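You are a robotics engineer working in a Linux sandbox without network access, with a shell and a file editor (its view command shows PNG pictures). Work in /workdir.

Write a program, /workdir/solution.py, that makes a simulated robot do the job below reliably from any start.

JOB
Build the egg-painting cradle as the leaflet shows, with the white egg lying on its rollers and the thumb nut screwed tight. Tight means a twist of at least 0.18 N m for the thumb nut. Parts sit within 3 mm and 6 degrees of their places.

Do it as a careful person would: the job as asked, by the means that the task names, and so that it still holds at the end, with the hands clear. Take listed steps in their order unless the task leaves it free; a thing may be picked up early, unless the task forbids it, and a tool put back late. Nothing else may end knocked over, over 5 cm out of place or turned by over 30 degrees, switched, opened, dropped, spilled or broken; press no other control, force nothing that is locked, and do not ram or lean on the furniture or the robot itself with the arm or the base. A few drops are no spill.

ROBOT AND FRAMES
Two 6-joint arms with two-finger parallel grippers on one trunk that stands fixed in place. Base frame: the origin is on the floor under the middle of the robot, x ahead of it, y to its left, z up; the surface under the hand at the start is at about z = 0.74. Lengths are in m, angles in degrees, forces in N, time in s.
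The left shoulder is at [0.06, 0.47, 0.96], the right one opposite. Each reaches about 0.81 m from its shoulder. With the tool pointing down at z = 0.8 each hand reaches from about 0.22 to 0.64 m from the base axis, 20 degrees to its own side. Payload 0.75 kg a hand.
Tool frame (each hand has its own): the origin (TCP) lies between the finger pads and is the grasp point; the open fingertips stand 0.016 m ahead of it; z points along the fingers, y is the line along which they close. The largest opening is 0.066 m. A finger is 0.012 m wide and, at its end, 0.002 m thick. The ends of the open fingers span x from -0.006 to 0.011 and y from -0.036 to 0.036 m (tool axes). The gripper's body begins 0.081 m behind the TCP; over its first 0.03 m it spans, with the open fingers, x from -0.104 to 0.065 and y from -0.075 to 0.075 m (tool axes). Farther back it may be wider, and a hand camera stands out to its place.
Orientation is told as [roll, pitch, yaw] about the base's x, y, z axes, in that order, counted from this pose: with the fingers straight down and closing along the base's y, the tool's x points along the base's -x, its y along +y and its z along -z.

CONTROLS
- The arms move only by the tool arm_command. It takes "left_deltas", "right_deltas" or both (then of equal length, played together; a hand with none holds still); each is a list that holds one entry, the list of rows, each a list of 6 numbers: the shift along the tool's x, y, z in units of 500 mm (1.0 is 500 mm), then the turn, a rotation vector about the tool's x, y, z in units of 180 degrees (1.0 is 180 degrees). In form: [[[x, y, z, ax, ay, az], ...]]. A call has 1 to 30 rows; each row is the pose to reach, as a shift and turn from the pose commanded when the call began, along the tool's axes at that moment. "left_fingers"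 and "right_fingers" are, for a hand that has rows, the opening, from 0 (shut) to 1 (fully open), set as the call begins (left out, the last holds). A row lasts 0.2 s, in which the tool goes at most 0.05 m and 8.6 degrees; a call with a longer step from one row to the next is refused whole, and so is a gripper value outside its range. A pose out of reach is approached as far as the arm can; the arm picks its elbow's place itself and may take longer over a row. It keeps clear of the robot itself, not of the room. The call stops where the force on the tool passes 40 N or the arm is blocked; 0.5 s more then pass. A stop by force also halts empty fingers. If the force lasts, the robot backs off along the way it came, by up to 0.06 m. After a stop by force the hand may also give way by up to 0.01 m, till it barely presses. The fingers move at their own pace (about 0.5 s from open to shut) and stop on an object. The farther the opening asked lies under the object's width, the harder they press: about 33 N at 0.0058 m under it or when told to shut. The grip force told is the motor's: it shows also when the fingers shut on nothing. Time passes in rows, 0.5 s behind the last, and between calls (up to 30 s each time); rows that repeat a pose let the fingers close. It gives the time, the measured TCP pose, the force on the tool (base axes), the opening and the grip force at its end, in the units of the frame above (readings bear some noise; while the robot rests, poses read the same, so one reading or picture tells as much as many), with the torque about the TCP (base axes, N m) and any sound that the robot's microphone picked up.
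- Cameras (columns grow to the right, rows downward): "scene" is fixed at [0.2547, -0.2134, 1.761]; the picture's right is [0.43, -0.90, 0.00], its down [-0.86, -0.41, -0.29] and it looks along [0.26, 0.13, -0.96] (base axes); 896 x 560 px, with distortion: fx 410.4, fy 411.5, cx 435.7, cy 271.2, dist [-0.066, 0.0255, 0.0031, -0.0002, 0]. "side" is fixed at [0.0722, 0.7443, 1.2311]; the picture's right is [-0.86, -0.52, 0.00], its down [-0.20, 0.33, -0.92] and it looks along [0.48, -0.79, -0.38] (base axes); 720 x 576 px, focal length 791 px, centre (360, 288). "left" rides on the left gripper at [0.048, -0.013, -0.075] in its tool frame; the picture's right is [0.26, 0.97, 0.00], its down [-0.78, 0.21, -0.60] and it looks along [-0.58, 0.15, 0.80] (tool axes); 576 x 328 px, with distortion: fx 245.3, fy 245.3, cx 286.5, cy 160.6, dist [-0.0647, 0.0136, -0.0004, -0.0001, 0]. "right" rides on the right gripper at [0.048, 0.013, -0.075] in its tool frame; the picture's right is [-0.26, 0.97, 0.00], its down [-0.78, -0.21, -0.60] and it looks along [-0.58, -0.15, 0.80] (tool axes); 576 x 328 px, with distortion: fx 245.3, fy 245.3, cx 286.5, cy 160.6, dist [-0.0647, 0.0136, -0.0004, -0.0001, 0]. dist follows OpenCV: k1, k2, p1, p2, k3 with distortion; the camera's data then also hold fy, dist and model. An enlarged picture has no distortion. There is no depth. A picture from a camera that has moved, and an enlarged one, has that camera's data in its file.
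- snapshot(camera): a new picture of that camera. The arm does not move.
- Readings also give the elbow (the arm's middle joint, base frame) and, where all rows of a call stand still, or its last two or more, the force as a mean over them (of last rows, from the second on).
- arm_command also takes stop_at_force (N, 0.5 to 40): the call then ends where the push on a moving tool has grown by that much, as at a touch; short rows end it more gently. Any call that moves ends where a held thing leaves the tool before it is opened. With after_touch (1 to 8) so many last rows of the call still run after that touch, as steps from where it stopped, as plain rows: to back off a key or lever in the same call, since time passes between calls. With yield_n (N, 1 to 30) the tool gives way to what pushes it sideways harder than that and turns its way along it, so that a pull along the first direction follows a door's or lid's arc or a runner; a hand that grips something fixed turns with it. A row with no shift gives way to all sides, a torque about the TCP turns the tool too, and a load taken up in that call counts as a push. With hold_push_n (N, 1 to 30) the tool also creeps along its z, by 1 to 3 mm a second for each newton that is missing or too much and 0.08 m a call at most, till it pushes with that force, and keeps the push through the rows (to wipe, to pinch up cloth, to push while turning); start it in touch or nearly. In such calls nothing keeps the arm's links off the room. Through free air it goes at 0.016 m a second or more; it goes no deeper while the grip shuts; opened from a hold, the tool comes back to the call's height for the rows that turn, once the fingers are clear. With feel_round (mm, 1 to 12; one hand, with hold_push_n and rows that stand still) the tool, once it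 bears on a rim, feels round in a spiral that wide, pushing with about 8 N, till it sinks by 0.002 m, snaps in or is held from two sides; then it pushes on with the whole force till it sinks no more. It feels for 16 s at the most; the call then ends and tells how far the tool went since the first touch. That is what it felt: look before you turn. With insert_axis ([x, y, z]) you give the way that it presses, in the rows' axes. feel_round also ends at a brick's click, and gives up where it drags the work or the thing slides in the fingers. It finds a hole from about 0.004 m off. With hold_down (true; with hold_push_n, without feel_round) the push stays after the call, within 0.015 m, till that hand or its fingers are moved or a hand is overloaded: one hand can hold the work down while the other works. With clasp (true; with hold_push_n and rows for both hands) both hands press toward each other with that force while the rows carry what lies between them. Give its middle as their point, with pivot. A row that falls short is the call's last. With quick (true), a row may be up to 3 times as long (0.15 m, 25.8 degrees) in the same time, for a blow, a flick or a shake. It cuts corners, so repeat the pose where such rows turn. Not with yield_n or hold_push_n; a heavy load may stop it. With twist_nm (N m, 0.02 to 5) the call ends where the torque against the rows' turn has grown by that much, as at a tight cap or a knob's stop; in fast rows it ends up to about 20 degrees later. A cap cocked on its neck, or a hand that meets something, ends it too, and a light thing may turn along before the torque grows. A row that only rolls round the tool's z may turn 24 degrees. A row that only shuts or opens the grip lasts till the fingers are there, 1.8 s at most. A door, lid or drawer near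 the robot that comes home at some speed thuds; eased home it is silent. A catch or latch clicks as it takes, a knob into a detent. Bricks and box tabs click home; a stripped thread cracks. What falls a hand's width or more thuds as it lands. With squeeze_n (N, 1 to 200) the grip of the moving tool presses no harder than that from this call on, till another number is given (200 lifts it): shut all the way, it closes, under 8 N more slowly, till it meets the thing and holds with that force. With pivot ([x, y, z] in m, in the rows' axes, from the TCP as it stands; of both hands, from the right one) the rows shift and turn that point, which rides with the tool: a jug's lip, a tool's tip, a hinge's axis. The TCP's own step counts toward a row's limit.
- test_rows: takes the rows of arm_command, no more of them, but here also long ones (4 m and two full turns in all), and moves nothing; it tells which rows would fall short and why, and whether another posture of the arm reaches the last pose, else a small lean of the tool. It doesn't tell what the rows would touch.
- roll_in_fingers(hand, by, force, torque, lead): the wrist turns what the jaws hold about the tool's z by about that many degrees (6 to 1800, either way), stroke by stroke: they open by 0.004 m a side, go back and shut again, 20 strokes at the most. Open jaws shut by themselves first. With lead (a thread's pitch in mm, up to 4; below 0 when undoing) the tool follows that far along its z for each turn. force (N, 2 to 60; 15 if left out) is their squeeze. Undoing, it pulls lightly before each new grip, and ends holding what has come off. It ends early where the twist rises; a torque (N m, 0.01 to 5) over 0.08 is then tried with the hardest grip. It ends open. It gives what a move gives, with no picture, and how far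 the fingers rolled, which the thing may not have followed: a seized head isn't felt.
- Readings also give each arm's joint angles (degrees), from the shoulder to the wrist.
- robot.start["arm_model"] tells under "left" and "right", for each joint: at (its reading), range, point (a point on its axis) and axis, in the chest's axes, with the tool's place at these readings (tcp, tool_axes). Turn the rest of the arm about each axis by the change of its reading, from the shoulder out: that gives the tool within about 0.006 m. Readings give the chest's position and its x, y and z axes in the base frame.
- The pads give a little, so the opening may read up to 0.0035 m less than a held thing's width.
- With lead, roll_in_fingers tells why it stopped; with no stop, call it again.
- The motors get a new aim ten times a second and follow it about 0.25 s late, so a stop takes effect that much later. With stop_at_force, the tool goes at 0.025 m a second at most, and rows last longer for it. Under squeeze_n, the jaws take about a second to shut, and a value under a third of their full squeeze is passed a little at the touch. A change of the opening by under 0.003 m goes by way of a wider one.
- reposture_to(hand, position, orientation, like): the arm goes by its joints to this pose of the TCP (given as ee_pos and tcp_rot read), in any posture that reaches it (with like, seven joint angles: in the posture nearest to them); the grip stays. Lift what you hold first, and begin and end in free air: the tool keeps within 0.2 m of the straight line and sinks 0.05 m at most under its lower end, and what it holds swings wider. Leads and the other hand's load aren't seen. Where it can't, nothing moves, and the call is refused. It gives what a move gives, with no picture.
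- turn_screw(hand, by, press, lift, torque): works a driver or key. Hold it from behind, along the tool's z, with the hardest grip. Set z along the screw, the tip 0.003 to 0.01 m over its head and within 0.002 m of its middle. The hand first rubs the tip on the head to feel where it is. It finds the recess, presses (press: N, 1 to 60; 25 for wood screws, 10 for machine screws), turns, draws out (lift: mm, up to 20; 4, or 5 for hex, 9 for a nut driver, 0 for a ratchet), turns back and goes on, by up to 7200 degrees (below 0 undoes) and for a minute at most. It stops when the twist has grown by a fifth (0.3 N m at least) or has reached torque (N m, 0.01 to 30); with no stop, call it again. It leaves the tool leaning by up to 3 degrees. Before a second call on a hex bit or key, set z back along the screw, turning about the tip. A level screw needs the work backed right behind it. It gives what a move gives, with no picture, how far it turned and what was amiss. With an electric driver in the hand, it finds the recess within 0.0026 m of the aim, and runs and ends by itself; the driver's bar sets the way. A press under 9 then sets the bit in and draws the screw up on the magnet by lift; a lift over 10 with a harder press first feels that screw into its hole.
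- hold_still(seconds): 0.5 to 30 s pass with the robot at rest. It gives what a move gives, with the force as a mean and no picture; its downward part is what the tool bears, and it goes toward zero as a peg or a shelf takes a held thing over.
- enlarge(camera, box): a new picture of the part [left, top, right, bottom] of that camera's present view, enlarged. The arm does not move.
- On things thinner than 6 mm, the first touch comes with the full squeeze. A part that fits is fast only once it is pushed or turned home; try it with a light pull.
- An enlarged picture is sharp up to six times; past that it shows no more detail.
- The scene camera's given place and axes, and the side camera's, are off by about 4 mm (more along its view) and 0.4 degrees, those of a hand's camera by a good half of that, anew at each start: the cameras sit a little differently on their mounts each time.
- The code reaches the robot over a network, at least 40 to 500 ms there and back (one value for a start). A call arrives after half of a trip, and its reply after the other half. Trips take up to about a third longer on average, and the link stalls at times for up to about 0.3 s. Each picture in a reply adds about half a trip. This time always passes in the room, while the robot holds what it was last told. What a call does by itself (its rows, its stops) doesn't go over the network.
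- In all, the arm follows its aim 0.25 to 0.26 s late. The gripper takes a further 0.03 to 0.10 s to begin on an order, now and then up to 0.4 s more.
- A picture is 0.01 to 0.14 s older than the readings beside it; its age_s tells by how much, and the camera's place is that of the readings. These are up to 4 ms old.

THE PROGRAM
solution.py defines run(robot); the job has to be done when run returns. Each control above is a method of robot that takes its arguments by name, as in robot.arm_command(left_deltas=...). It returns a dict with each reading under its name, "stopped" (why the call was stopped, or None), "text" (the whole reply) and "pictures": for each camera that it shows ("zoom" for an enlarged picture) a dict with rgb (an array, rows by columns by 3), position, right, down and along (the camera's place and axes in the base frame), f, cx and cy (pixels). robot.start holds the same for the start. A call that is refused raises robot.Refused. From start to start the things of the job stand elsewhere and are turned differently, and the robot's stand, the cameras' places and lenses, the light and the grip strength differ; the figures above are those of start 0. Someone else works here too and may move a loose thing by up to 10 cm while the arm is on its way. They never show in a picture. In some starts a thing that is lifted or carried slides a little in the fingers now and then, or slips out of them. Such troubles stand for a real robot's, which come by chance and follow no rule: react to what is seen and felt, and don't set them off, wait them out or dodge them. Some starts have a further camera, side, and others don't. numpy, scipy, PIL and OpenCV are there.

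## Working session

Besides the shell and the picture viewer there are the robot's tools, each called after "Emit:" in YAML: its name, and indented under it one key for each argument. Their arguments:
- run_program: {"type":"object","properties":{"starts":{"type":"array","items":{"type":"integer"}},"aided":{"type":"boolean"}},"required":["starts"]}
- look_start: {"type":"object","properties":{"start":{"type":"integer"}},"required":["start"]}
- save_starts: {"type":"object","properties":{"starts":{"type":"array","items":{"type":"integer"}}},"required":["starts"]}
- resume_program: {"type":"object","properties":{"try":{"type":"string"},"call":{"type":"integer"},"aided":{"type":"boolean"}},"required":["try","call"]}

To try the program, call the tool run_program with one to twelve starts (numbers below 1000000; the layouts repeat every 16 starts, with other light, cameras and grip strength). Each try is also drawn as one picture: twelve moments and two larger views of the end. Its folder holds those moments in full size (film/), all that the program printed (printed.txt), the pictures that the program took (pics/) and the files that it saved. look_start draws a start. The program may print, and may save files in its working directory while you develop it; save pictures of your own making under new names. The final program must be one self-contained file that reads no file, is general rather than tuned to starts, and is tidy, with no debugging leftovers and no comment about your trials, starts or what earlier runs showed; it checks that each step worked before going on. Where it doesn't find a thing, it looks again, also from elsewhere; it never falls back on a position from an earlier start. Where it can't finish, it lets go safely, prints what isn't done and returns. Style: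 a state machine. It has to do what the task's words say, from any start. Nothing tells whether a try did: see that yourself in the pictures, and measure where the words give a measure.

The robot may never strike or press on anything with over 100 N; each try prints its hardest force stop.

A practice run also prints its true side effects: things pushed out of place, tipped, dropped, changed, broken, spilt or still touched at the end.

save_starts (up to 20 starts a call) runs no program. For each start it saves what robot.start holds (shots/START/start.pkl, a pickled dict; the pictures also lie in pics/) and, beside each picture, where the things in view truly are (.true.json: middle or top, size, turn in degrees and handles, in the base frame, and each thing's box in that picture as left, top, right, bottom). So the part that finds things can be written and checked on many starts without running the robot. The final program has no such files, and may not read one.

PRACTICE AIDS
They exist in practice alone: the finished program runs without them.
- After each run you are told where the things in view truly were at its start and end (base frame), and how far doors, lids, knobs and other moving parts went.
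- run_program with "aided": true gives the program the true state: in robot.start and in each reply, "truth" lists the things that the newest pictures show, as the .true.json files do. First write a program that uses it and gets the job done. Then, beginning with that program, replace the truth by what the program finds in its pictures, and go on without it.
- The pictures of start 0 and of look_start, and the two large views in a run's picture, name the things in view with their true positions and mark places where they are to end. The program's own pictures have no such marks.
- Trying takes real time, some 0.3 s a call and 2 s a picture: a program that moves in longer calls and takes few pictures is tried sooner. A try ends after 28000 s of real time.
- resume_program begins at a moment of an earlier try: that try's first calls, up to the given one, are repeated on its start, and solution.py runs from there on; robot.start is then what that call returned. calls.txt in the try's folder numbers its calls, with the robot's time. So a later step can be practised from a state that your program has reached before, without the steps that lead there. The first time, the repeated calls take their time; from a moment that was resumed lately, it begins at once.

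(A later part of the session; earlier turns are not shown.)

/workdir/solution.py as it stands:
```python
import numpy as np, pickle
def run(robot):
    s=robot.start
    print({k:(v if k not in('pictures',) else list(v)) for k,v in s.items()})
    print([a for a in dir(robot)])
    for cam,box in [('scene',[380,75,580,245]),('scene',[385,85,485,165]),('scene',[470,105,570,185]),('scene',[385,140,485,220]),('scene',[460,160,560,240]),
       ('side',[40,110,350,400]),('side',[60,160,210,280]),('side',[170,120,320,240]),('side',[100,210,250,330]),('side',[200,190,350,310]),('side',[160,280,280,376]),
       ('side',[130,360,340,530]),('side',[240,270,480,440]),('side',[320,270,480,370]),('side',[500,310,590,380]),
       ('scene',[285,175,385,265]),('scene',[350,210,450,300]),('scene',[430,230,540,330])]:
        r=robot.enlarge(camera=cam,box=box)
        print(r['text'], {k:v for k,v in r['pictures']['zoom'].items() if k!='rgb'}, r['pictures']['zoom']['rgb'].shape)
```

View /workdir/runs/001_start0/pics/001_zoom.png

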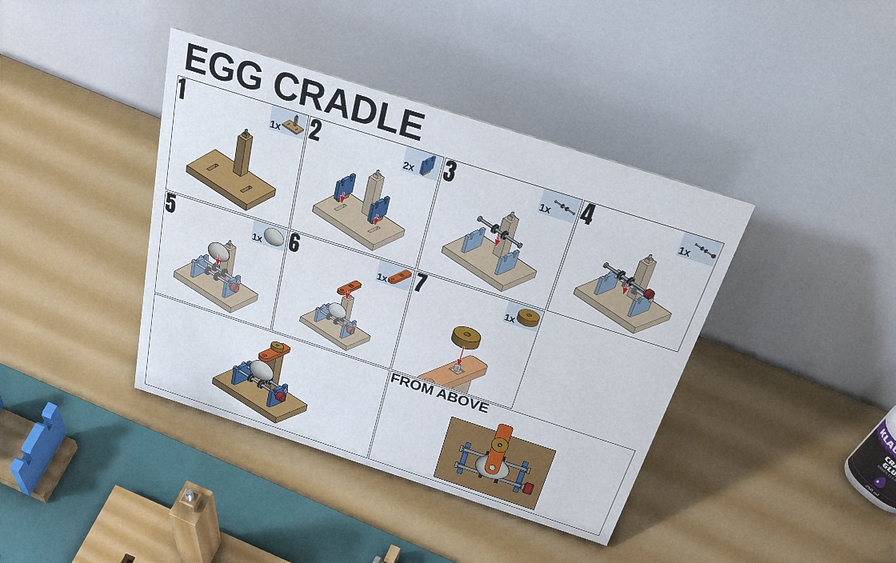

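View /workdir/runs/001_start0/pics/002_zoom.png

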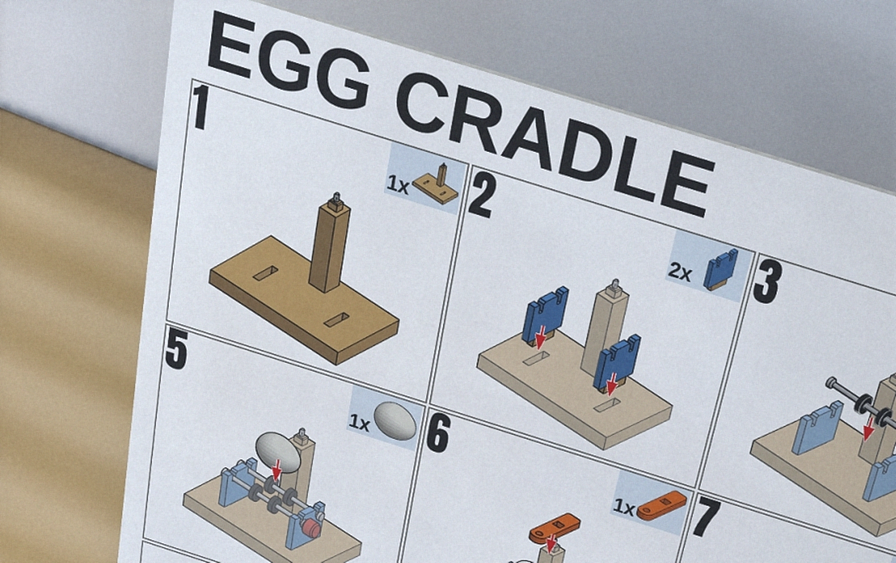

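View /workdir/runs/001_start0/pics/003_zoom.png

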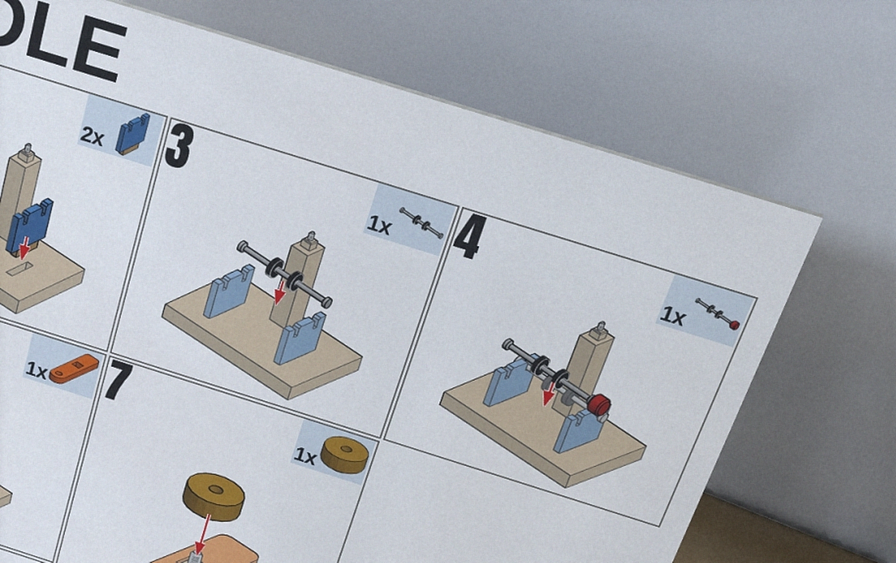

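View /workdir/runs/001_start0/pics/004_zoom.png

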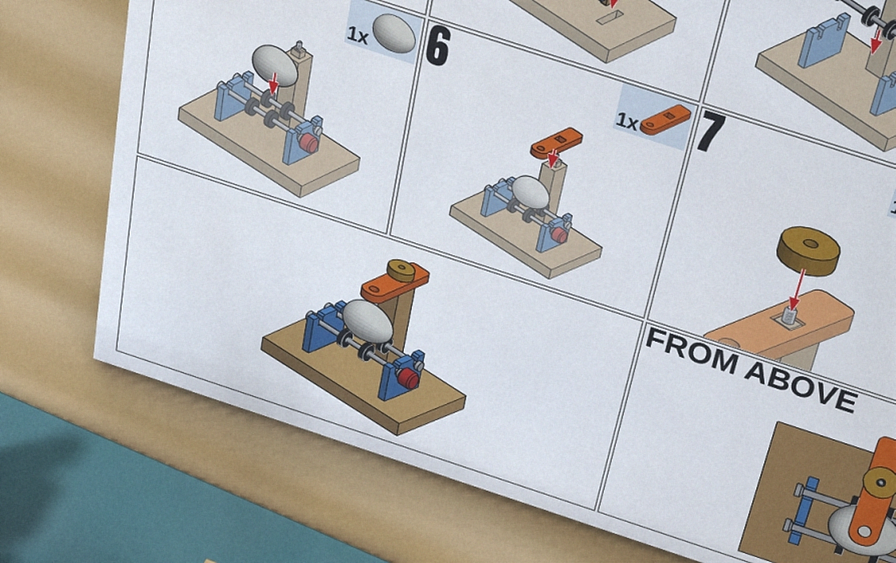

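View /workdir/runs/001_start0/pics/005_zoom.png

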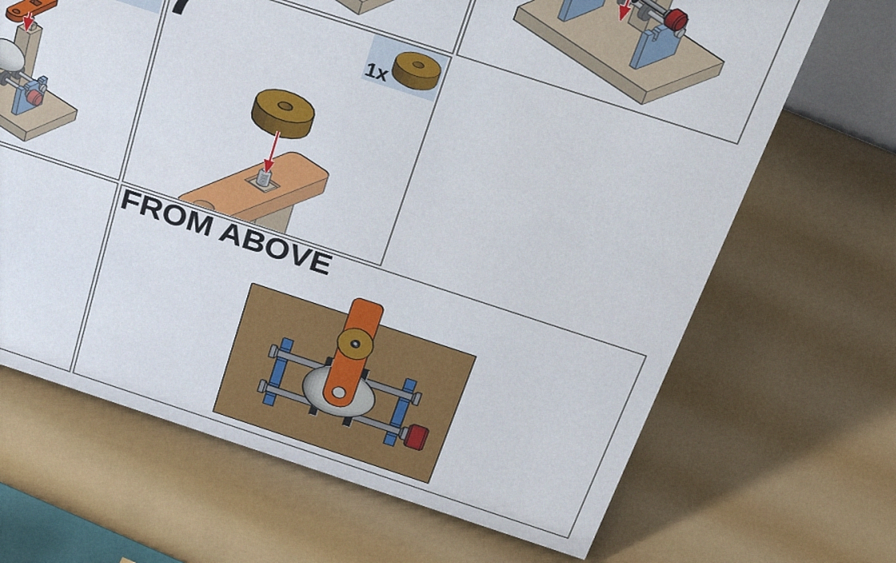

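View /workdir/runs/001_start0/pics/012_zoom.png

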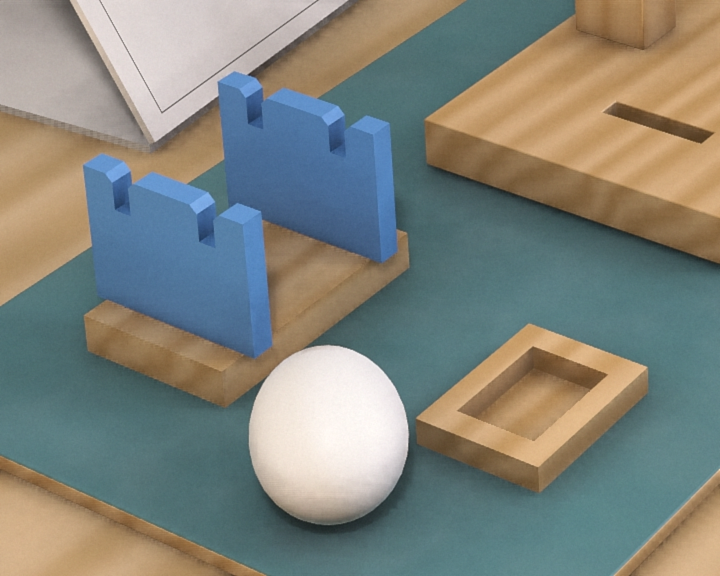

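View /workdir/runs/001_start0/pics/013_zoom.png

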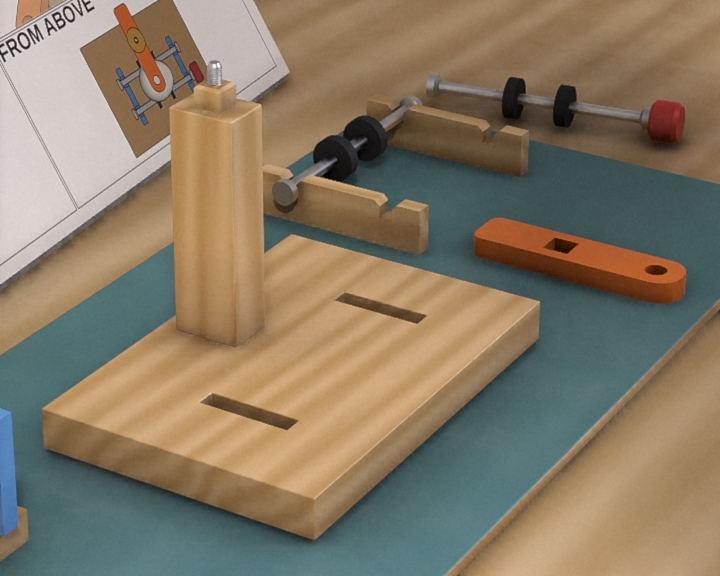

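View /workdir/runs/001_start0/pics/018_zoom.png

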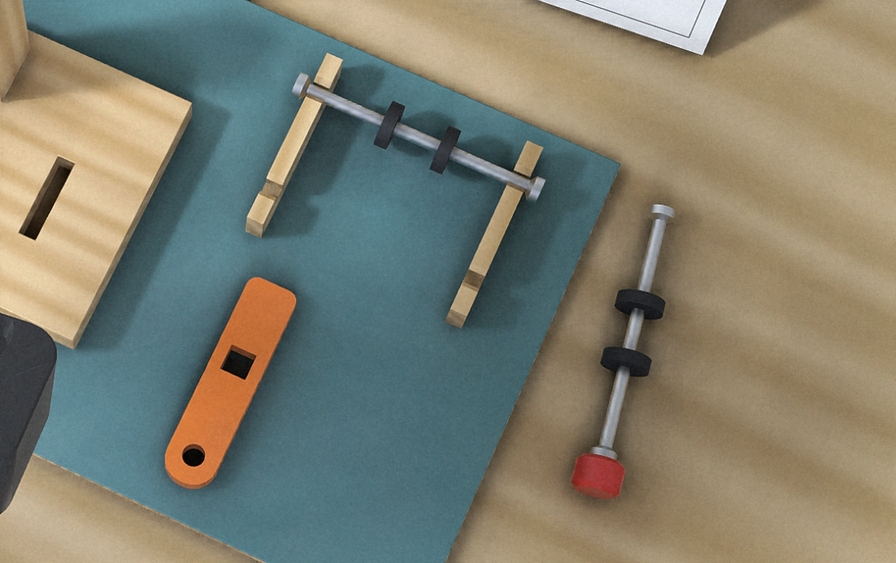

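View /workdir/runs/001_start0/pics/017_zoom.png

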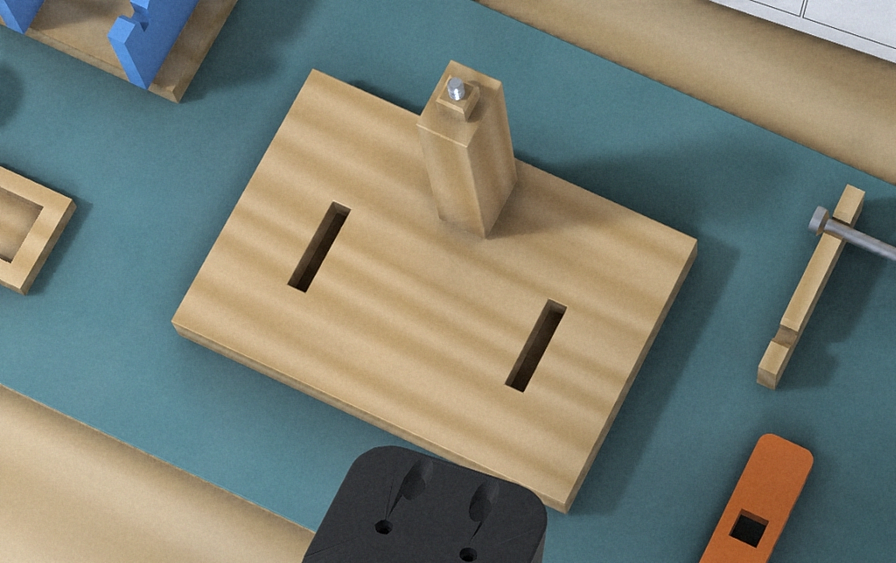

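```bash
cd /workdir; cat shots/0/pics/000_scene.true.json | head -c 1500; echo; python3 - <<'E'
import json,pickle,cv2,numpy as np
ims=[]
for s in range(16):
    t=json.load(open(f'shots/{s}/pics/000_scene.true.json'))
    st=pickle.load(open(f'shots/{s}/start.pkl','rb'))
    p=st['pictures']['scene']
    print(s,'cam',p['position'],p['along'],p['f'],p['rgb'].shape, st['left_ee_pos'],st['right_ee_pos'])
    L=t if isinstance(t,list) else t['things']
    print('   ', '; '.join(f"{o['name'].split()[0]} {o['centre']} {o['yaw']:.0f} t{o['tilt']}" for o in L))
    ims.append(cv2.resize(p['rgb'][:,:,::-1],(672,420),interpolation=cv2.INTER_AREA))
for k in range(4):
    cv2.imwrite(f'/tmp/m{k}.png',np.vstack([np.hstack(ims[4*k:4*k+2]),np.hstack(ims[4*k+2:4*k+4])]))
E
```

```text
{"time_s": 0.0, "things": [{"name": "bearing plate", "centre": [0.59, 0.245, 0.777], "size": [0.008, 0.064, 0.058], "yaw": -90.0, "tilt": 0, "foot_top_z": [0.748, 0.806], "box": [325, 187, 344, 215]}, {"name": "bearing plate", "centre": [0.59, 0.185, 0.777], "size": [0.008, 0.064, 0.058], "yaw": -90.0, "tilt": 0, "foot_top_z": [0.748, 0.806], "box": [346, 195, 363, 225]}, {"name": "plain roller", "centre": [0.625, -0.16, 0.763], "size": [0.122, 0.022, 0.022], "yaw": -90.0, "tilt": 10, "foot_top_z": [0.75, 0.776], "box": [457, 243, 502, 266]}, {"name": "drive roller", "centre": [0.578, -0.286, 0.751], "size": [0.137, 0.022, 0.022], "yaw": -171.0, "tilt": 0, "foot_top_z": [0.74, 0.762], "box": [507, 266, 526, 319]}, {"name": "wooden egg", "centre": [0.508, 0.274, 0.768], "size": [0.058, 0.044, 0.044], "yaw": -43.0, "tilt": 0, "foot_top_z": [0.746, 0.79], "box": [301, 217, 323, 234]}, {"name": "pen guide", "centre": [0.485, -0.13, 0.751], "size": [0.024, 0.1, 0.01], "yaw": -90.0, "tilt": 0, "foot_top_z": [0.746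, 0.756], "box": [435, 279, 458, 317]}, {"name": "thumb nut", "centre": [0.361, -0.219, 0.747], "size": [0.028, 0.028, 0.014], "yaw": -100.0, "tilt": 0, "foot_top_z": [0.74, 0.754], "box": [452, 353, 463, 365]}, {"name": "cradle base", "centre": [0.533, 0.03, 0.815], "size": [0.18, 0.125, 0.138], "yaw": -90.0, "tilt": 0, "foot_top_z": [0.746, 0.884], "box": [356, 219, 440, 292]}, {"name": "project board", "centre": [0.54, 0.03, 0.754], "size": [0.56, 0.24, 0.028], "yaw": -
0 cam [ 0.2547 -0.2134  1.761 ] [ 0.2644  0.126  -0.9561] 410.4 (560, 896, 3) [0.3132, 0.1661, 1.0802] [0.2652, -0.1177, 1.0783]
    bearing [0.59, 0.245, 0.777] -90 t0; bearing [0.59, 0.185, 0.777] -90 t0; plain [0.625, -0.16, 0.763] -90 t10; drive [0.578, -0.286, 0.751] -171 t0; wooden [0.508, 0.274, 0.768] -43 t0; pen [0.485, -0.13, 0.751] -90 t0; thumb [0.361, -0.219, 0.747] -100 t0; cradle [0.533, 0.03, 0.815] -90 t0; project [0.54, 0.03, 0.754] -90 t0
1 cam [ 0.0617 -0.2383  2.0848] [ 0.3201  0.2066 -0.9246] 722.4 (560, 896, 3) [0.4236, 0.3159, 1.0303] [0.3393, -0.1012, 1.0205]
    bearing [0.59, 0.245, 0.777] -90 t0; bearing [0.59, 0.185, 0.777] -90 t0; plain [0.539, -0.289, 0.751] 8 t0; drive [0.395, -0.244, 0.751] -40 t0; wooden [0.594, 0.356, 0.762] -59 t0; pen [0.485, -0.13, 0.751] -90 t0; thumb [0.358, 0.039, 0.747] -27 t0; cradle [0.533, 0.03, 0.815] -90 t0; project [0.54, 0.03, 0.754] -90 t0
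2 cam [ 0.2979 -0.3041  1.6942] [ 0.1615  0.3868 -0.9079] 575.8 (560, 896, 3) [0.3889, 0.1538, 0.9714] [0.3417, -0.0921, 0.9711]
    bearing [0.54, 0.245, 0.777] -90 t0; bearing [0.54, 0.185, 0.777] -90 t0; plain [0.467, -0.272, 0.751] -169 t0; drive [0.523, -0.168, 0.763] -90 t9; wooden [0.498, 0.307, 0.768] -178 t0; pen [0.435, -0.13, 0.751] -90 t0; thumb [0.376, -0.184, 0.753] -122 t0; cradle [0.482, 0.03, 0.815] -90 t0; project [0.49, 0.03, 0.754] -90 t0; egg [0.742, -0.043, 0.873] -95 t0
3 cam [0.2285 0.3061 1.7509] [ 0.1474 -0.3373 -0.9298] 686.5 (560, 896, 3) [0.3271, 0.1345, 1.0345] [0.3385, -0.104, 1.0175]
    bearing [0.54, 0.245, 0.777] -90 t0; bearing [0.54, 0.185, 0.777] -90 t0; plain [0.575, -0.16, 0.763] -90 t10; drive [0.467, -0.233, 0.757] 145 t23; wooden [0.454, 0.27, 0.768] 32 t0; pen [0.435, -0.13, 0.751] -90 t0; thumb [0.266, -0.231, 0.747] 168 t0; cradle [0.482, 0.03, 0.815] -90 t0; project [0.49, 0.03, 0.754] -90 t0
4 cam [0.2819 0.1499 1.7769] [ 0.2062 -0.1451 -0.9677] 670.8 (560, 896, 3) [0.3011, 0.1868, 1.0959] [0.2812, -0.0697, 1.0491]
    bearing [0.59, 0.245, 0.777] -90 t0; bearing [0.59, 0.185, 0.777] -90 t0; plain [0.625, -0.16, 0.763] -90 t10; drive [0.527, -0.244, 0.757] 98 t11; wooden [0.42, 0.337, 0.762] -44 t0; pen [0.485, -0.13, 0.751] -90 t0; thumb [0.425, -0.294, 0.747] 1 t0; cradle [0.533, 0.03, 0.815] -90 t0; project [0.54, 0.03, 0.754] -90 t0
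5 cam [ 0.7134 -0.2848  2.1101] [-0.1996  0.1404 -0.9698] 722.4 (560, 896, 3) [0.2771, 0.0869, 1.0841] [0.3509, -0.228, 1.0542]
    bearing [0.54, 0.145, 0.777] -90 t0; bearing [0.54, 0.085, 0.777] -90 t0; plain [0.465, -0.338, 0.757] 120 t11; drive [0.59, -0.363, 0.751] 16 t0; wooden [0.577, 0.191, 0.768] 167 t0; pen [0.435, -0.23, 0.751] -90 t0; thumb [0.383, -0.323, 0.753] -20 t0; cradle [0.483, -0.07, 0.815] -90 t0; project [0.49, -0.07, 0.754] -90 t0
6 cam [0.2468 0.1381 1.7017] [ 0.175  -0.2928 -0.94  ] 654.8 (560, 896, 3) [0.2884, 0.0341, 1.0506] [0.3344, -0.2521, 1.0684]
    bearing [0.54, 0.145, 0.777] -90 t0; bearing [0.54, 0.085, 0.777] -90 t0; plain [0.575, -0.26, 0.763] -90 t10; drive [0.523, -0.267, 0.763] -90 t9; wooden [0.373, 0.042, 0.768] 85 t0; pen [0.435, -0.23, 0.751] -90 t0; thumb [0.402, -0.364, 0.747] 32 t0; cradle [0.483, -0.07, 0.815] -90 t0; project [0.49, -0.07, 0.754] -90 t0
7 cam [ 0.1209 -0.2745  2.0458] [ 0.2356  0.2215 -0.9463] 716.3 (560, 896, 3) [0.3666, 0.2011, 1.0379] [0.339, -0.1017, 1.0217]
    bearing [0.59, 0.245, 0.777] -90 t0; bearing [0.59, 0.185, 0.777] -90 t0; plain [0.679, -0.118, 0.751] 93 t124; drive [0.379, -0.021, 0.753] -7 t4; wooden [0.492, 0.27, 0.768] 82 t0; pen [0.485, -0.13, 0.751] -90 t0; thumb [0.424, -0.256, 0.75] -14 t36; cradle [0.532, 0.03, 0.815] -90 t0; project [0.54, 0.03, 0.754] -90 t0
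8 cam [ 0.6396 -0.0578  1.7748] [-0.2252  0.046  -0.9732] 701.4 (560, 896, 3) [0.3228, 0.1456, 1.0502] [0.2599, -0.1293, 1.0924]
    bearing [0.54, 0.195, 0.777] -90 t0; bearing [0.54, 0.135, 0.777] -90 t0; plain [0.575, -0.21, 0.763] -90 t10; drive [0.523, -0.218, 0.763] -90 t9; wooden [0.605, 0.252, 0.768] 163 t0; pen [0.435, -0.18, 0.751] -90 t0; thumb [0.625, -0.344, 0.747] -176 t0; cradle [0.483, -0.02, 0.815] -90 t0; project [0.49, -0.02, 0.754] -90 t0
9 cam [0.1641 0.1003 1.9565] [ 0.1895 -0.0752 -0.979 ] 722.4 (560, 896, 3) [0.3052, 0.7387, 1.037] [0.3339, -0.1156, 1.007]
    bearing [0.54, 0.245, 0.777] -90 t0; bearing [0.54, 0.185, 0.777] -90 t0; plain [0.575, -0.16, 0.763] -90 t10; drive [0.506, -0.292, 0.753] 76 t4; wooden [0.34, 0.003, 0.762] -96 t0; pen [0.435, -0.13, 0.751] -90 t0; thumb [0.373, 0.077, 0.753] 19 t0; egg-shaped [0.42, 0.69, 0.749] -170 t0; cradle [0.482, 0.03, 0.815] -90 t0; project [0.49, 0.03, 0.754] -90 t0
10 cam [ 0.137  -0.0969  1.7952] [ 0.2638  0.0897 -0.9604] 582.4 (560, 896, 3) [0.3724, 0.1907, 0.9919] [0.3381, -0.105, 1.02]
    bearing [0.54, 0.245, 0.777] -90 t0; bearing [0.54, 0.185, 0.777] -90 t0; plain [0.575, -0.16, 0.763] -90 t10; drive [0.469, -0.274, 0.753] 147 t4; wooden [0.298, 0.094, 0.762] -8 t0; pen [0.435, -0.13, 0.751] -90 t0; thumb [0.316, -0.045, 0.747] 102 t0; cradle [0.482, 0.03, 0.815] -90 t0; project [0.49, 0.03, 0.754] -90 t0; egg [0.762, 0.131, 0.873] -87 t0
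11 cam [ 0.2662 -0.1618  1.8682] [ 0.1608  0.0809 -0.9837] 640.6 (560, 896, 3) [0.3728, 0.1897, 0.9999] [0.2704, -0.1044, 1.0824]
    bearing [0.59, 0.145, 0.777] -90 t0; bearing [0.59, 0.085, 0.777] -90 t0; plain [0.391, -0.129, 0.751] 120 t11; drive [0.631, -0.442, 0.751] 27 t8; wooden [0.526, 0.278, 0.762] 53 t0; pen [0.485, -0.23, 0.751] -90 t0; thumb [0.45, -0.288, 0.753] 47 t0; cradle [0.533, -0.07, 0.815] -90 t0; project [0.54, -0.07, 0.754] -90 t0
12 cam [0.1887 0.4788 1.9447] [ 0.2428 -0.4177 -0.8755] 722.4 (560, 896, 3) [0.4219, 0.7629, 0.9509] [0.3637, -0.206, 1.0091]
    bearing [0.64, 0.195, 0.777] -90 t0; bearing [0.64, 0.135, 0.777] -90 t0; plain [0.438, -0.253, 0.751] 169 t1; drive [0.54, -0.35, 0.751] 20 t0; wooden [0.318, 0.038, 0.762] -46 t0; pen [0.535, -0.18, 0.751] -90 t0; thumb [0.486, -0.128, 0.753] 135 t0; egg-shaped [0.52, 0.64, 0.749] -170 t0; cradle [0.583, -0.02, 0.815] -90 t0; project [0.59, -0.02, 0.754] -90 t0
13 cam [0.1535 0.5055 1.9094] [ 0.2345 -0.4527 -0.8603] 722.4 (560, 896, 3) [0.3053, 0.7398, 1.0662] [0.3256, -0.1393, 1.0152]
    bearing [0.59, 0.245, 0.777] -90 t0; bearing [0.59, 0.185, 0.777] -90 t0; plain [0.564, -0.278, 0.751] 99 t1; drive [0.377, -0.036, 0.753] 4 t4; wooden [0.67, 0.365, 0.762] -65 t96; pen [0.485, -0.13, 0.751] -90 t0; thumb [0.311, -0.093, 0.747] -55 t0; egg-shaped [0.47, 0.69, 0.749] -170 t0; cradle [0.533, 0.03, 0.815] -90 t0; project [0.54, 0.03, 0.754] -90 t0
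14 cam [-0.0458  0.1662  1.8929] [ 0.342   0.0465 -0.9385] 604.3 (560, 896, 3) [0.3114, 0.732, 1.0174] [0.3385, -0.1023, 1.0022]
    bearing [0.54, 0.195, 0.777] -90 t0; bearing [0.54, 0.135, 0.777] -90 t0; plain [0.448, -0.298, 0.755] -81 t14; drive [0.351, -0.084, 0.753] -64 t4; wooden [0.593, 0.305, 0.762] 112 t177; pen [0.435, -0.18, 0.751] -90 t0; thumb [0.272, -0.023, 0.747] -48 t0; cradle [0.483, -0.02, 0.815] -90 t0; egg-shaped [0.42, 0.64, 0.749] -170 t0; project [0.49, -0.02, 0.754] -90 t0
15 cam [0.0738 0.3363 1.8698] [ 0.35   -0.189  -0.9175] 624.4 (560, 896, 3) [0.3639, 0.6701, 1.0375] [0.3068, -0.1769, 1.1015]
    bearing [0.59, 0.195, 0.777] -90 t0; bearing [0.59, 0.135, 0.777] -90 t0; plain [0.525, -0.301, 0.755] -57 t14; drive [0.398, -0.151, 0.751] 89 t0; wooden [0.363, 0.007, 0.762] 165 t0; pen [0.485, -0.18, 0.751] -90 t0; thumb [0.406, -0.289, 0.747] 97 t0; egg-shaped [0.47, 0.64, 0.749] -170 t0; cradle [0.533, -0.02, 0.815] -90 t0
```

View /tmp/m0.png

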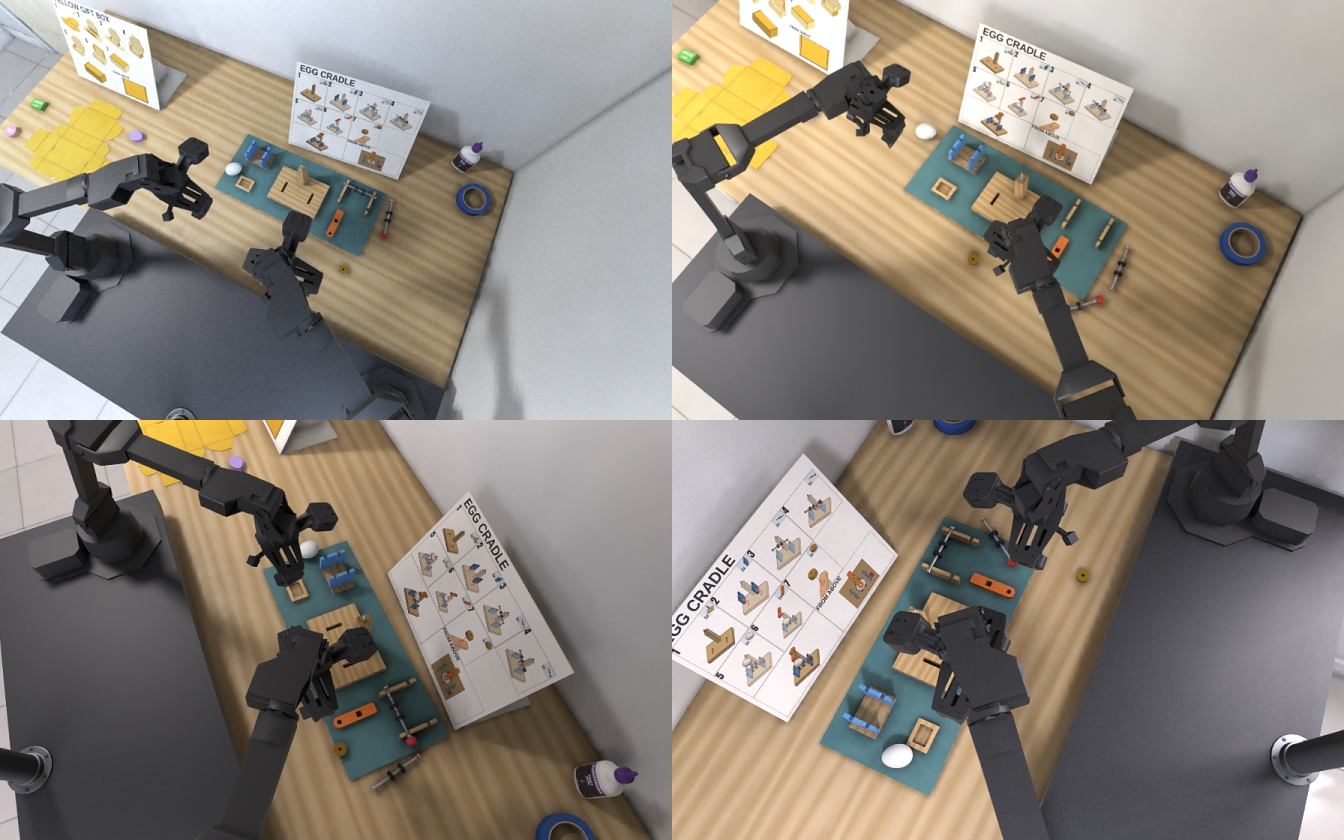

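View /tmp/m1.png

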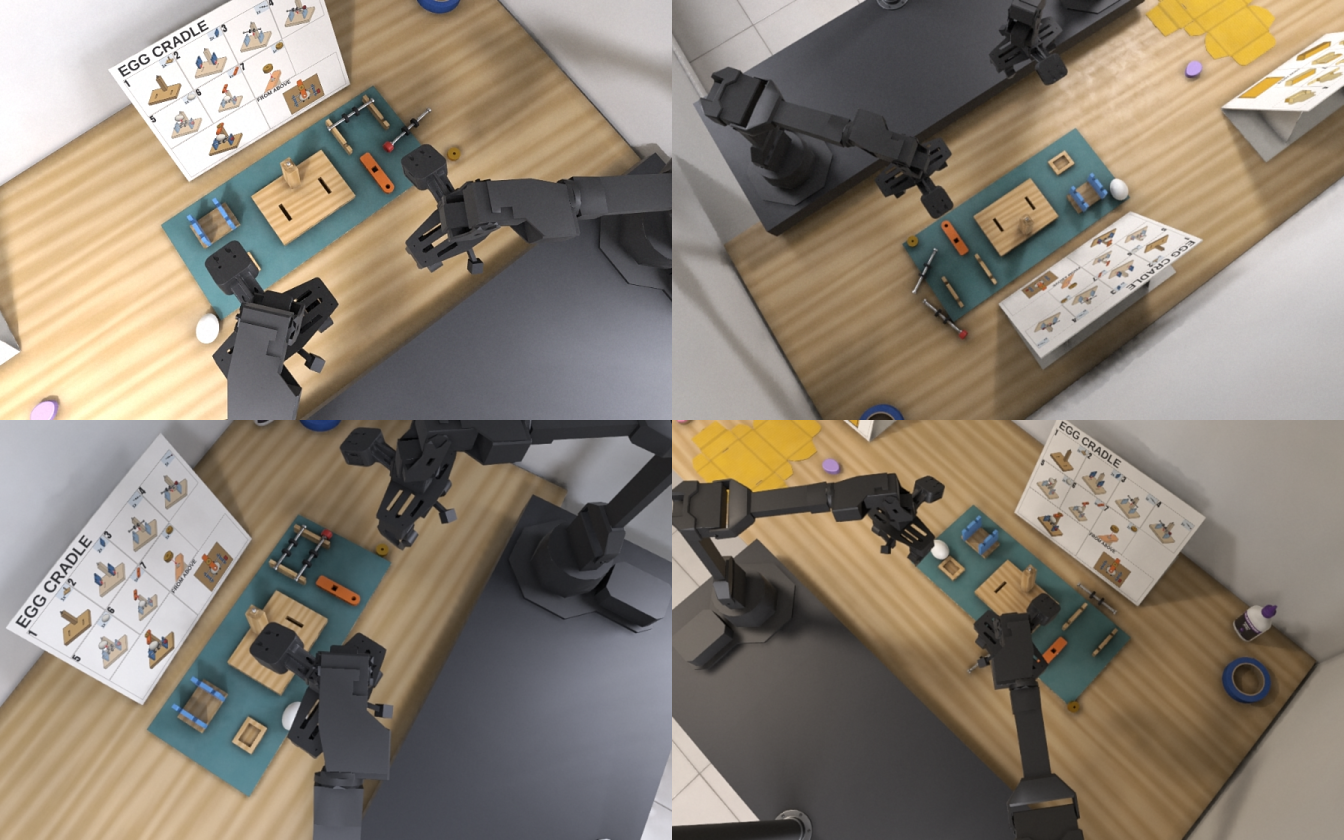

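View /tmp/m2.png

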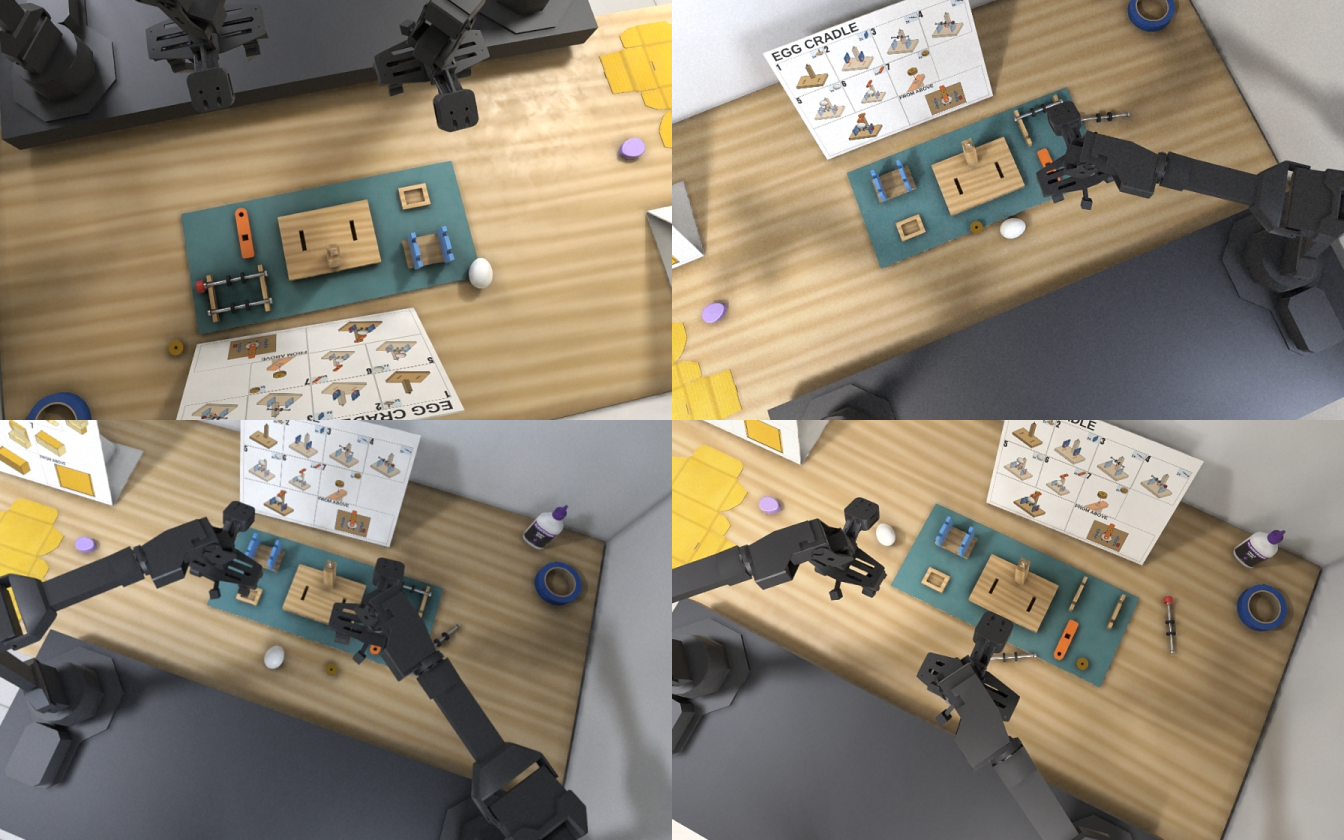

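View /tmp/m3.png

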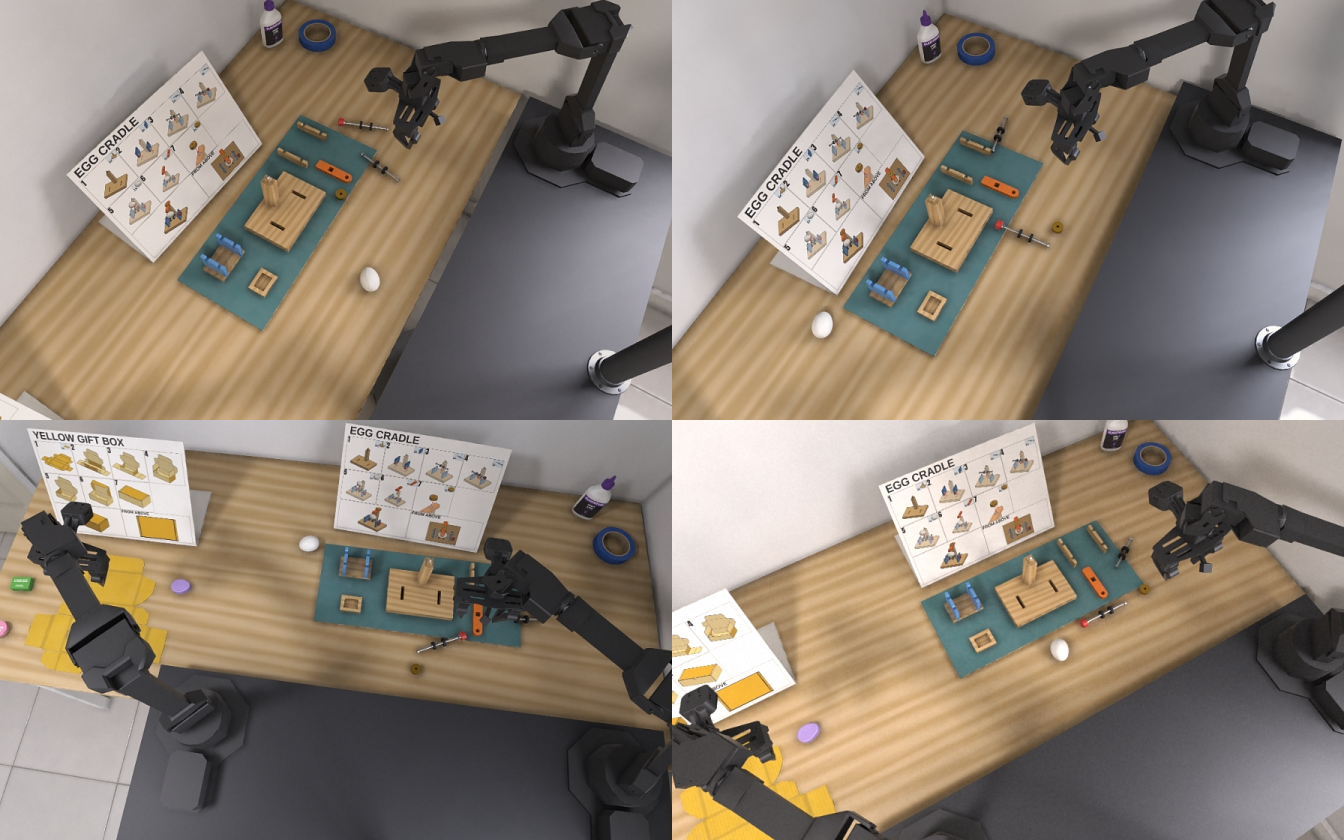

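```bash
cd /workdir; mkdir -p dev; cat > dev/basic.py <<'E'
import numpy as np, pickle, time
from scipy.spatial.transform import Rotation as Rot
DOWN=np.diag([-1.,1,-1])
def rpy(r): return Rot.from_euler('xyz',r,degrees=True).as_matrix()@DOWN
class Arm:
    def __init__(s,robot,side):
        s.r=robot; s.side=side; s.last=robot.start
    @property
    def p(s): return np.array(s.last[s.side+'_ee_pos'])
    @property
    def R(s): return rpy(s.last[s.side+'_tcp_rot'])
    def delta(s,dp,dR=np.eye(3),fingers=None,hold=0,step=0.04,**kw):
        d=s.R.T@np.array(dp); w=s.R.T@Rot.from_matrix(dR).as_rotvec()
        n=int(max(1,np.ceil(np.linalg.norm(d)/step),np.ceil(np.degrees(np.linalg.norm(w))/8)))
        rows=[list(np.r_[d*k/n/0.5,w*k/n/np.pi]) for k in range(1,n+1)]
        rows+= [rows[-1]]*hold
        a={s.side+'_deltas':[rows]}
        if fingers is not None: a[s.side+'_fingers']=fingers
        s.last=s.r.arm_command(**a,**kw)
        return s.last
    def go(s,p,R,**kw):
        return s.delta(np.array(p)-s.p,R@s.R.T,**kw)
    def show(s,tag=''):
        l=s.last;k=s.side
        print(tag,'t',l['t'],l[k+'_ee_pos'],l[k+'_tcp_rot'],'F',l[k+'_ft_force'],l[k+'_joint angles'],l[k+'_width'],l['stopped'])
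E
cat dev/basic.py > solution.py; cat >> solution.py <<'E'
def run(robot):
    L=Arm(robot,'left'); R=Arm(robot,'right')
    log=[]
    t0=time.time()
    r=R.go([0.3,-0.4,1.05],rpy([0,0,0])); print(r['text'],list(r['pictures']),time.time()-t0, [k for k in r])
    for tgt,rot in [([0.52,0.08,0.95],[0,0,0]),([0.52,0.08,0.87],[0,0,0]),([0.52,0.08,0.83],[0,0,0])]:
        for i in range(4):
            L.go(tgt,rpy(rot)); L.show(f'go{i}')
        t0=time.time()
        r=robot.snapshot(camera='left'); log.append((L.last,r)); print(time.time()-t0,list(r))
    for ax in range(3):
        for sg in (1,-1):
            for i in range(8):
                d=np.zeros(3); d[ax]=0.001*sg
                L.delta(d); L.show(f'ax{ax} {sg}')
            r=robot.snapshot(camera='left'); log.append((L.last,r))
    L.last=robot.hold_still(seconds=3); L.show('hold')
    r=robot.snapshot(camera='scene'); log.append((L.last,r))
    r=robot.snapshot(camera='side'); log.append((L.last,r))
    L.delta([0,0,0],fingers=0,hold=3); L.show('shut')
    r=robot.snapshot(camera='left'); log.append((L.last,r))
    r=robot.enlarge(camera='left',box=[144,82,432,246]); log.append((L.last,r))
    r=robot.enlarge(camera='left',box=[0,0,576,328]); log.append((L.last,r))
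    pickle.dump(log,open('log.pkl','wb'))
E
```

```text
(no output)
```

Emit:
run_program:
  starts: [0]
  aided: true

```text
start 0: the program ran to its end; ended at 57 s after 77 calls; force stops 0; side effects: none; picture: runs/003_start0/film.png
truly, at the start (base frame, m): bearing plate middle [0.59, 0.245, 0.777], turned -90.0 degrees; bearing plate middle [0.59, 0.185, 0.777], turned -90.0 degrees; plain roller middle [0.625, -0.16, 0.763], turned -90.0 degrees; drive roller middle [0.578, -0.286, 0.751], turned -171.0 degrees; wooden egg middle [0.508, 0.274, 0.768], turned -43.0 degrees; pen guide middle [0.485, -0.13, 0.751], turned -90.0 degrees; thumb nut middle [0.361, -0.219, 0.747], turned -100.0 degrees; cradle base middle [0.533, 0.03, 0.815], turned -90.0 degrees; project board middle [0.54, 0.03, 0.754], turned -90.0 degrees
truly, at the end (base frame, m): bearing plate middle [0.59, 0.245, 0.777], turned -90.0 degrees; bearing plate middle [0.59, 0.185, 0.777], turned -90.0 degrees; plain roller middle [0.625, -0.16, 0.763], turned -90.0 degrees; drive roller middle [0.578, -0.286, 0.751], turned -171.0 degrees; wooden egg middle [0.508, 0.274, 0.768], turned -43.0 degrees; pen guide middle [0.485, -0.13, 0.751], turned -90.0 degrees; thumb nut middle [0.361, -0.219, 0.747], turned -100.0 degrees; cradle base middle [0.533, 0.03, 0.815], turned -90.0 degrees; project board middle [0.54, 0.03, 0.754], turned -90.0 degrees; egg cradle leaflet middle [0.804, -0.046, 0.873], turned -85.0 degrees
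 -1.1] [40.1, 63.8, 0.0, 29.6, -0.1, 87.0, 40.0] 0.066 None
ax1 -1 t 38.5 [0.5142, 0.0862, 0.8244] [0.1, 0.0, -0.1] F [-10.6, 10.8, -1.3] [40.2, 63.8, 0.0, 29.0, -0.1, 87.3, 40.1] 0.066 None
ax2 1 t 39.4 [0.5145, 0.0851, 0.8267] [0.0, -0.1, -0.1] F [-12.4, 9.8, 0.4] [40.3, 64.0, 0.0, 28.2, -0.1, 87.7, 40.2] 0.066 None
ax2 1 t 40.4 [0.5153, 0.0847, 0.829] [0.0, -0.2, -0.1] F [-5.9, 5.1, 0.7] [40.3, 64.0, 0.0, 27.7, -0.1, 88.1, 40.2] 0.066 None
ax2 1 t 41.1 [0.5153, 0.0847, 0.8289] [0.0, -0.2, -0.1] F [-5.3, 4.7, 0.5] [40.3, 64.0, 0.0, 27.7, -0.1, 88.1, 40.2] 0.066 None
ax2 1 t 41.9 [0.5153, 0.0847, 0.8289] [0.0, -0.2, -0.1] F [-7.9, 6.3, 0.5] [40.3, 64.1, 0.0, 27.6, -0.1, 88.2, 40.2] 0.066 None
ax2 1 t 42.6 [0.5148, 0.0851, 0.8289] [0.1, -0.1, -0.1] F [-9.5, 7.7, -1.0] [40.3, 64.1, 0.0, 27.6, -0.1, 88.3, 40.2] 0.066 None
ax2 1 t 43.4 [0.5148, 0.0851, 0.8289] [0.1, -0.1, -0.1] F [-0.3, -0.6, 0.0] [40.3, 64.1, 0.0, 27.6, -0.1, 88.3, 40.2] 0.066 None
ax2 1 t 44.2 [0.5148, 0.0851, 0.8289] [0.1, -0.1, -0.1] F [-0.2, 0.7, -0.5] [40.3, 64.1, 0.0, 27.6, -0.1, 88.3, 40.2] 0.066 None
ax2 1 t 44.9 [0.5143, 0.0852, 0.8289] [0.2, 0.0, -0.1] F [-3.2, 2.4, -0.8] [40.3, 64.1, 0.0, 27.6, -0.1, 88.4, 40.2] 0.066 None
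ax2 -1 t 45.8 [0.5142, 0.0852, 0.8289] [0.2, 0.0, -0.1] F [-2.6, 0.9, -0.5] [40.3, 64.1, 0.0, 27.6, -0.1, 88.5, 40.2] 0.066 None
ax2 -1 t 46.5 [0.5145, 0.085, 0.8309] [0.1, 0.0, -0.1] F [-11.3, 9.2, -0.4] [40.3, 64.1, 0.0, 27.1, -0.1, 88.9, 40.2] 0.066 None
ax2 -1 t 47.3 [0.5139, 0.0853, 0.8296] [0.2, 0.1, -0.1] F [-9.3, 8.4, -0.1] [40.3, 64.1, 0.0, 27.4, -0.1, 88.7, 40.2] 0.066 None
ax2 -1 t 48.1 [0.5141, 0.0851, 0.8298] [0.2, 0.0, -0.1] F [-10.3, 7.9, -0.6] [40.3, 64.1, 0.0, 27.3, -0.1, 88.7, 40.2] 0.066 None
ax2 -1 t 49.0 [0.5145, 0.0847, 0.8292] [0.0, -0.2, -0.1] F [4.7, -3.0, 2.4] [40.3, 64.1, 0.0, 27.5, -0.1, 88.3, 40.2] 0.066 None
ax2 -1 t 49.8 [0.5142, 0.0849, 0.8265] [0.1, -0.1, -0.1] F [4.4, -4.3, 1.4] [40.3, 64.1, 0.0, 28.0, -0.1, 88.0, 40.2] 0.066 None
ax2 -1 t 50.5 [0.5142, 0.0849, 0.8264] [0.1, 0.0, -0.1] F [-5.0, 4.1, 1.1] [40.3, 64.1, 0.0, 28.0, -0.1, 88.0, 40.2] 0.066 None
ax2 -1 t 51.3 [0.5142, 0.0848, 0.8264] [0.1, 0.0, -0.1] F [-4.4, 3.8, 0.4] [40.3, 64.1, 0.0, 28.0, -0.1, 88.0, 40.2] 0.066 None
hold t 55.0 [0.5143, 0.0845, 0.826] [0.1, -0.1, -0.1] F [4.1, -3.6, 2.4] [40.3, 64.2, 0.0, 28.0, -0.1, 87.8, 40.2] 0.066 None
shut t 56.9 [0.5144, 0.0846, 0.8259] [0.1, -0.1, -0.1] F [-0.4, 0.8, 2.0] [40.3, 64.2, 0.0, 28.0, -0.1, 87.8, 40.2] 0.0 None
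```

```bash
cd /workdir; ls runs/002*/ runs/002*/pics | head -60; cat runs/002*/printed.txt | head -c 6000
```

```text
ls: cannot access 'runs/002*/': No such file or directory
ls: cannot access 'runs/002*/pics': No such file or directory
cat: 'runs/002*/printed.txt': No such file or directory
```

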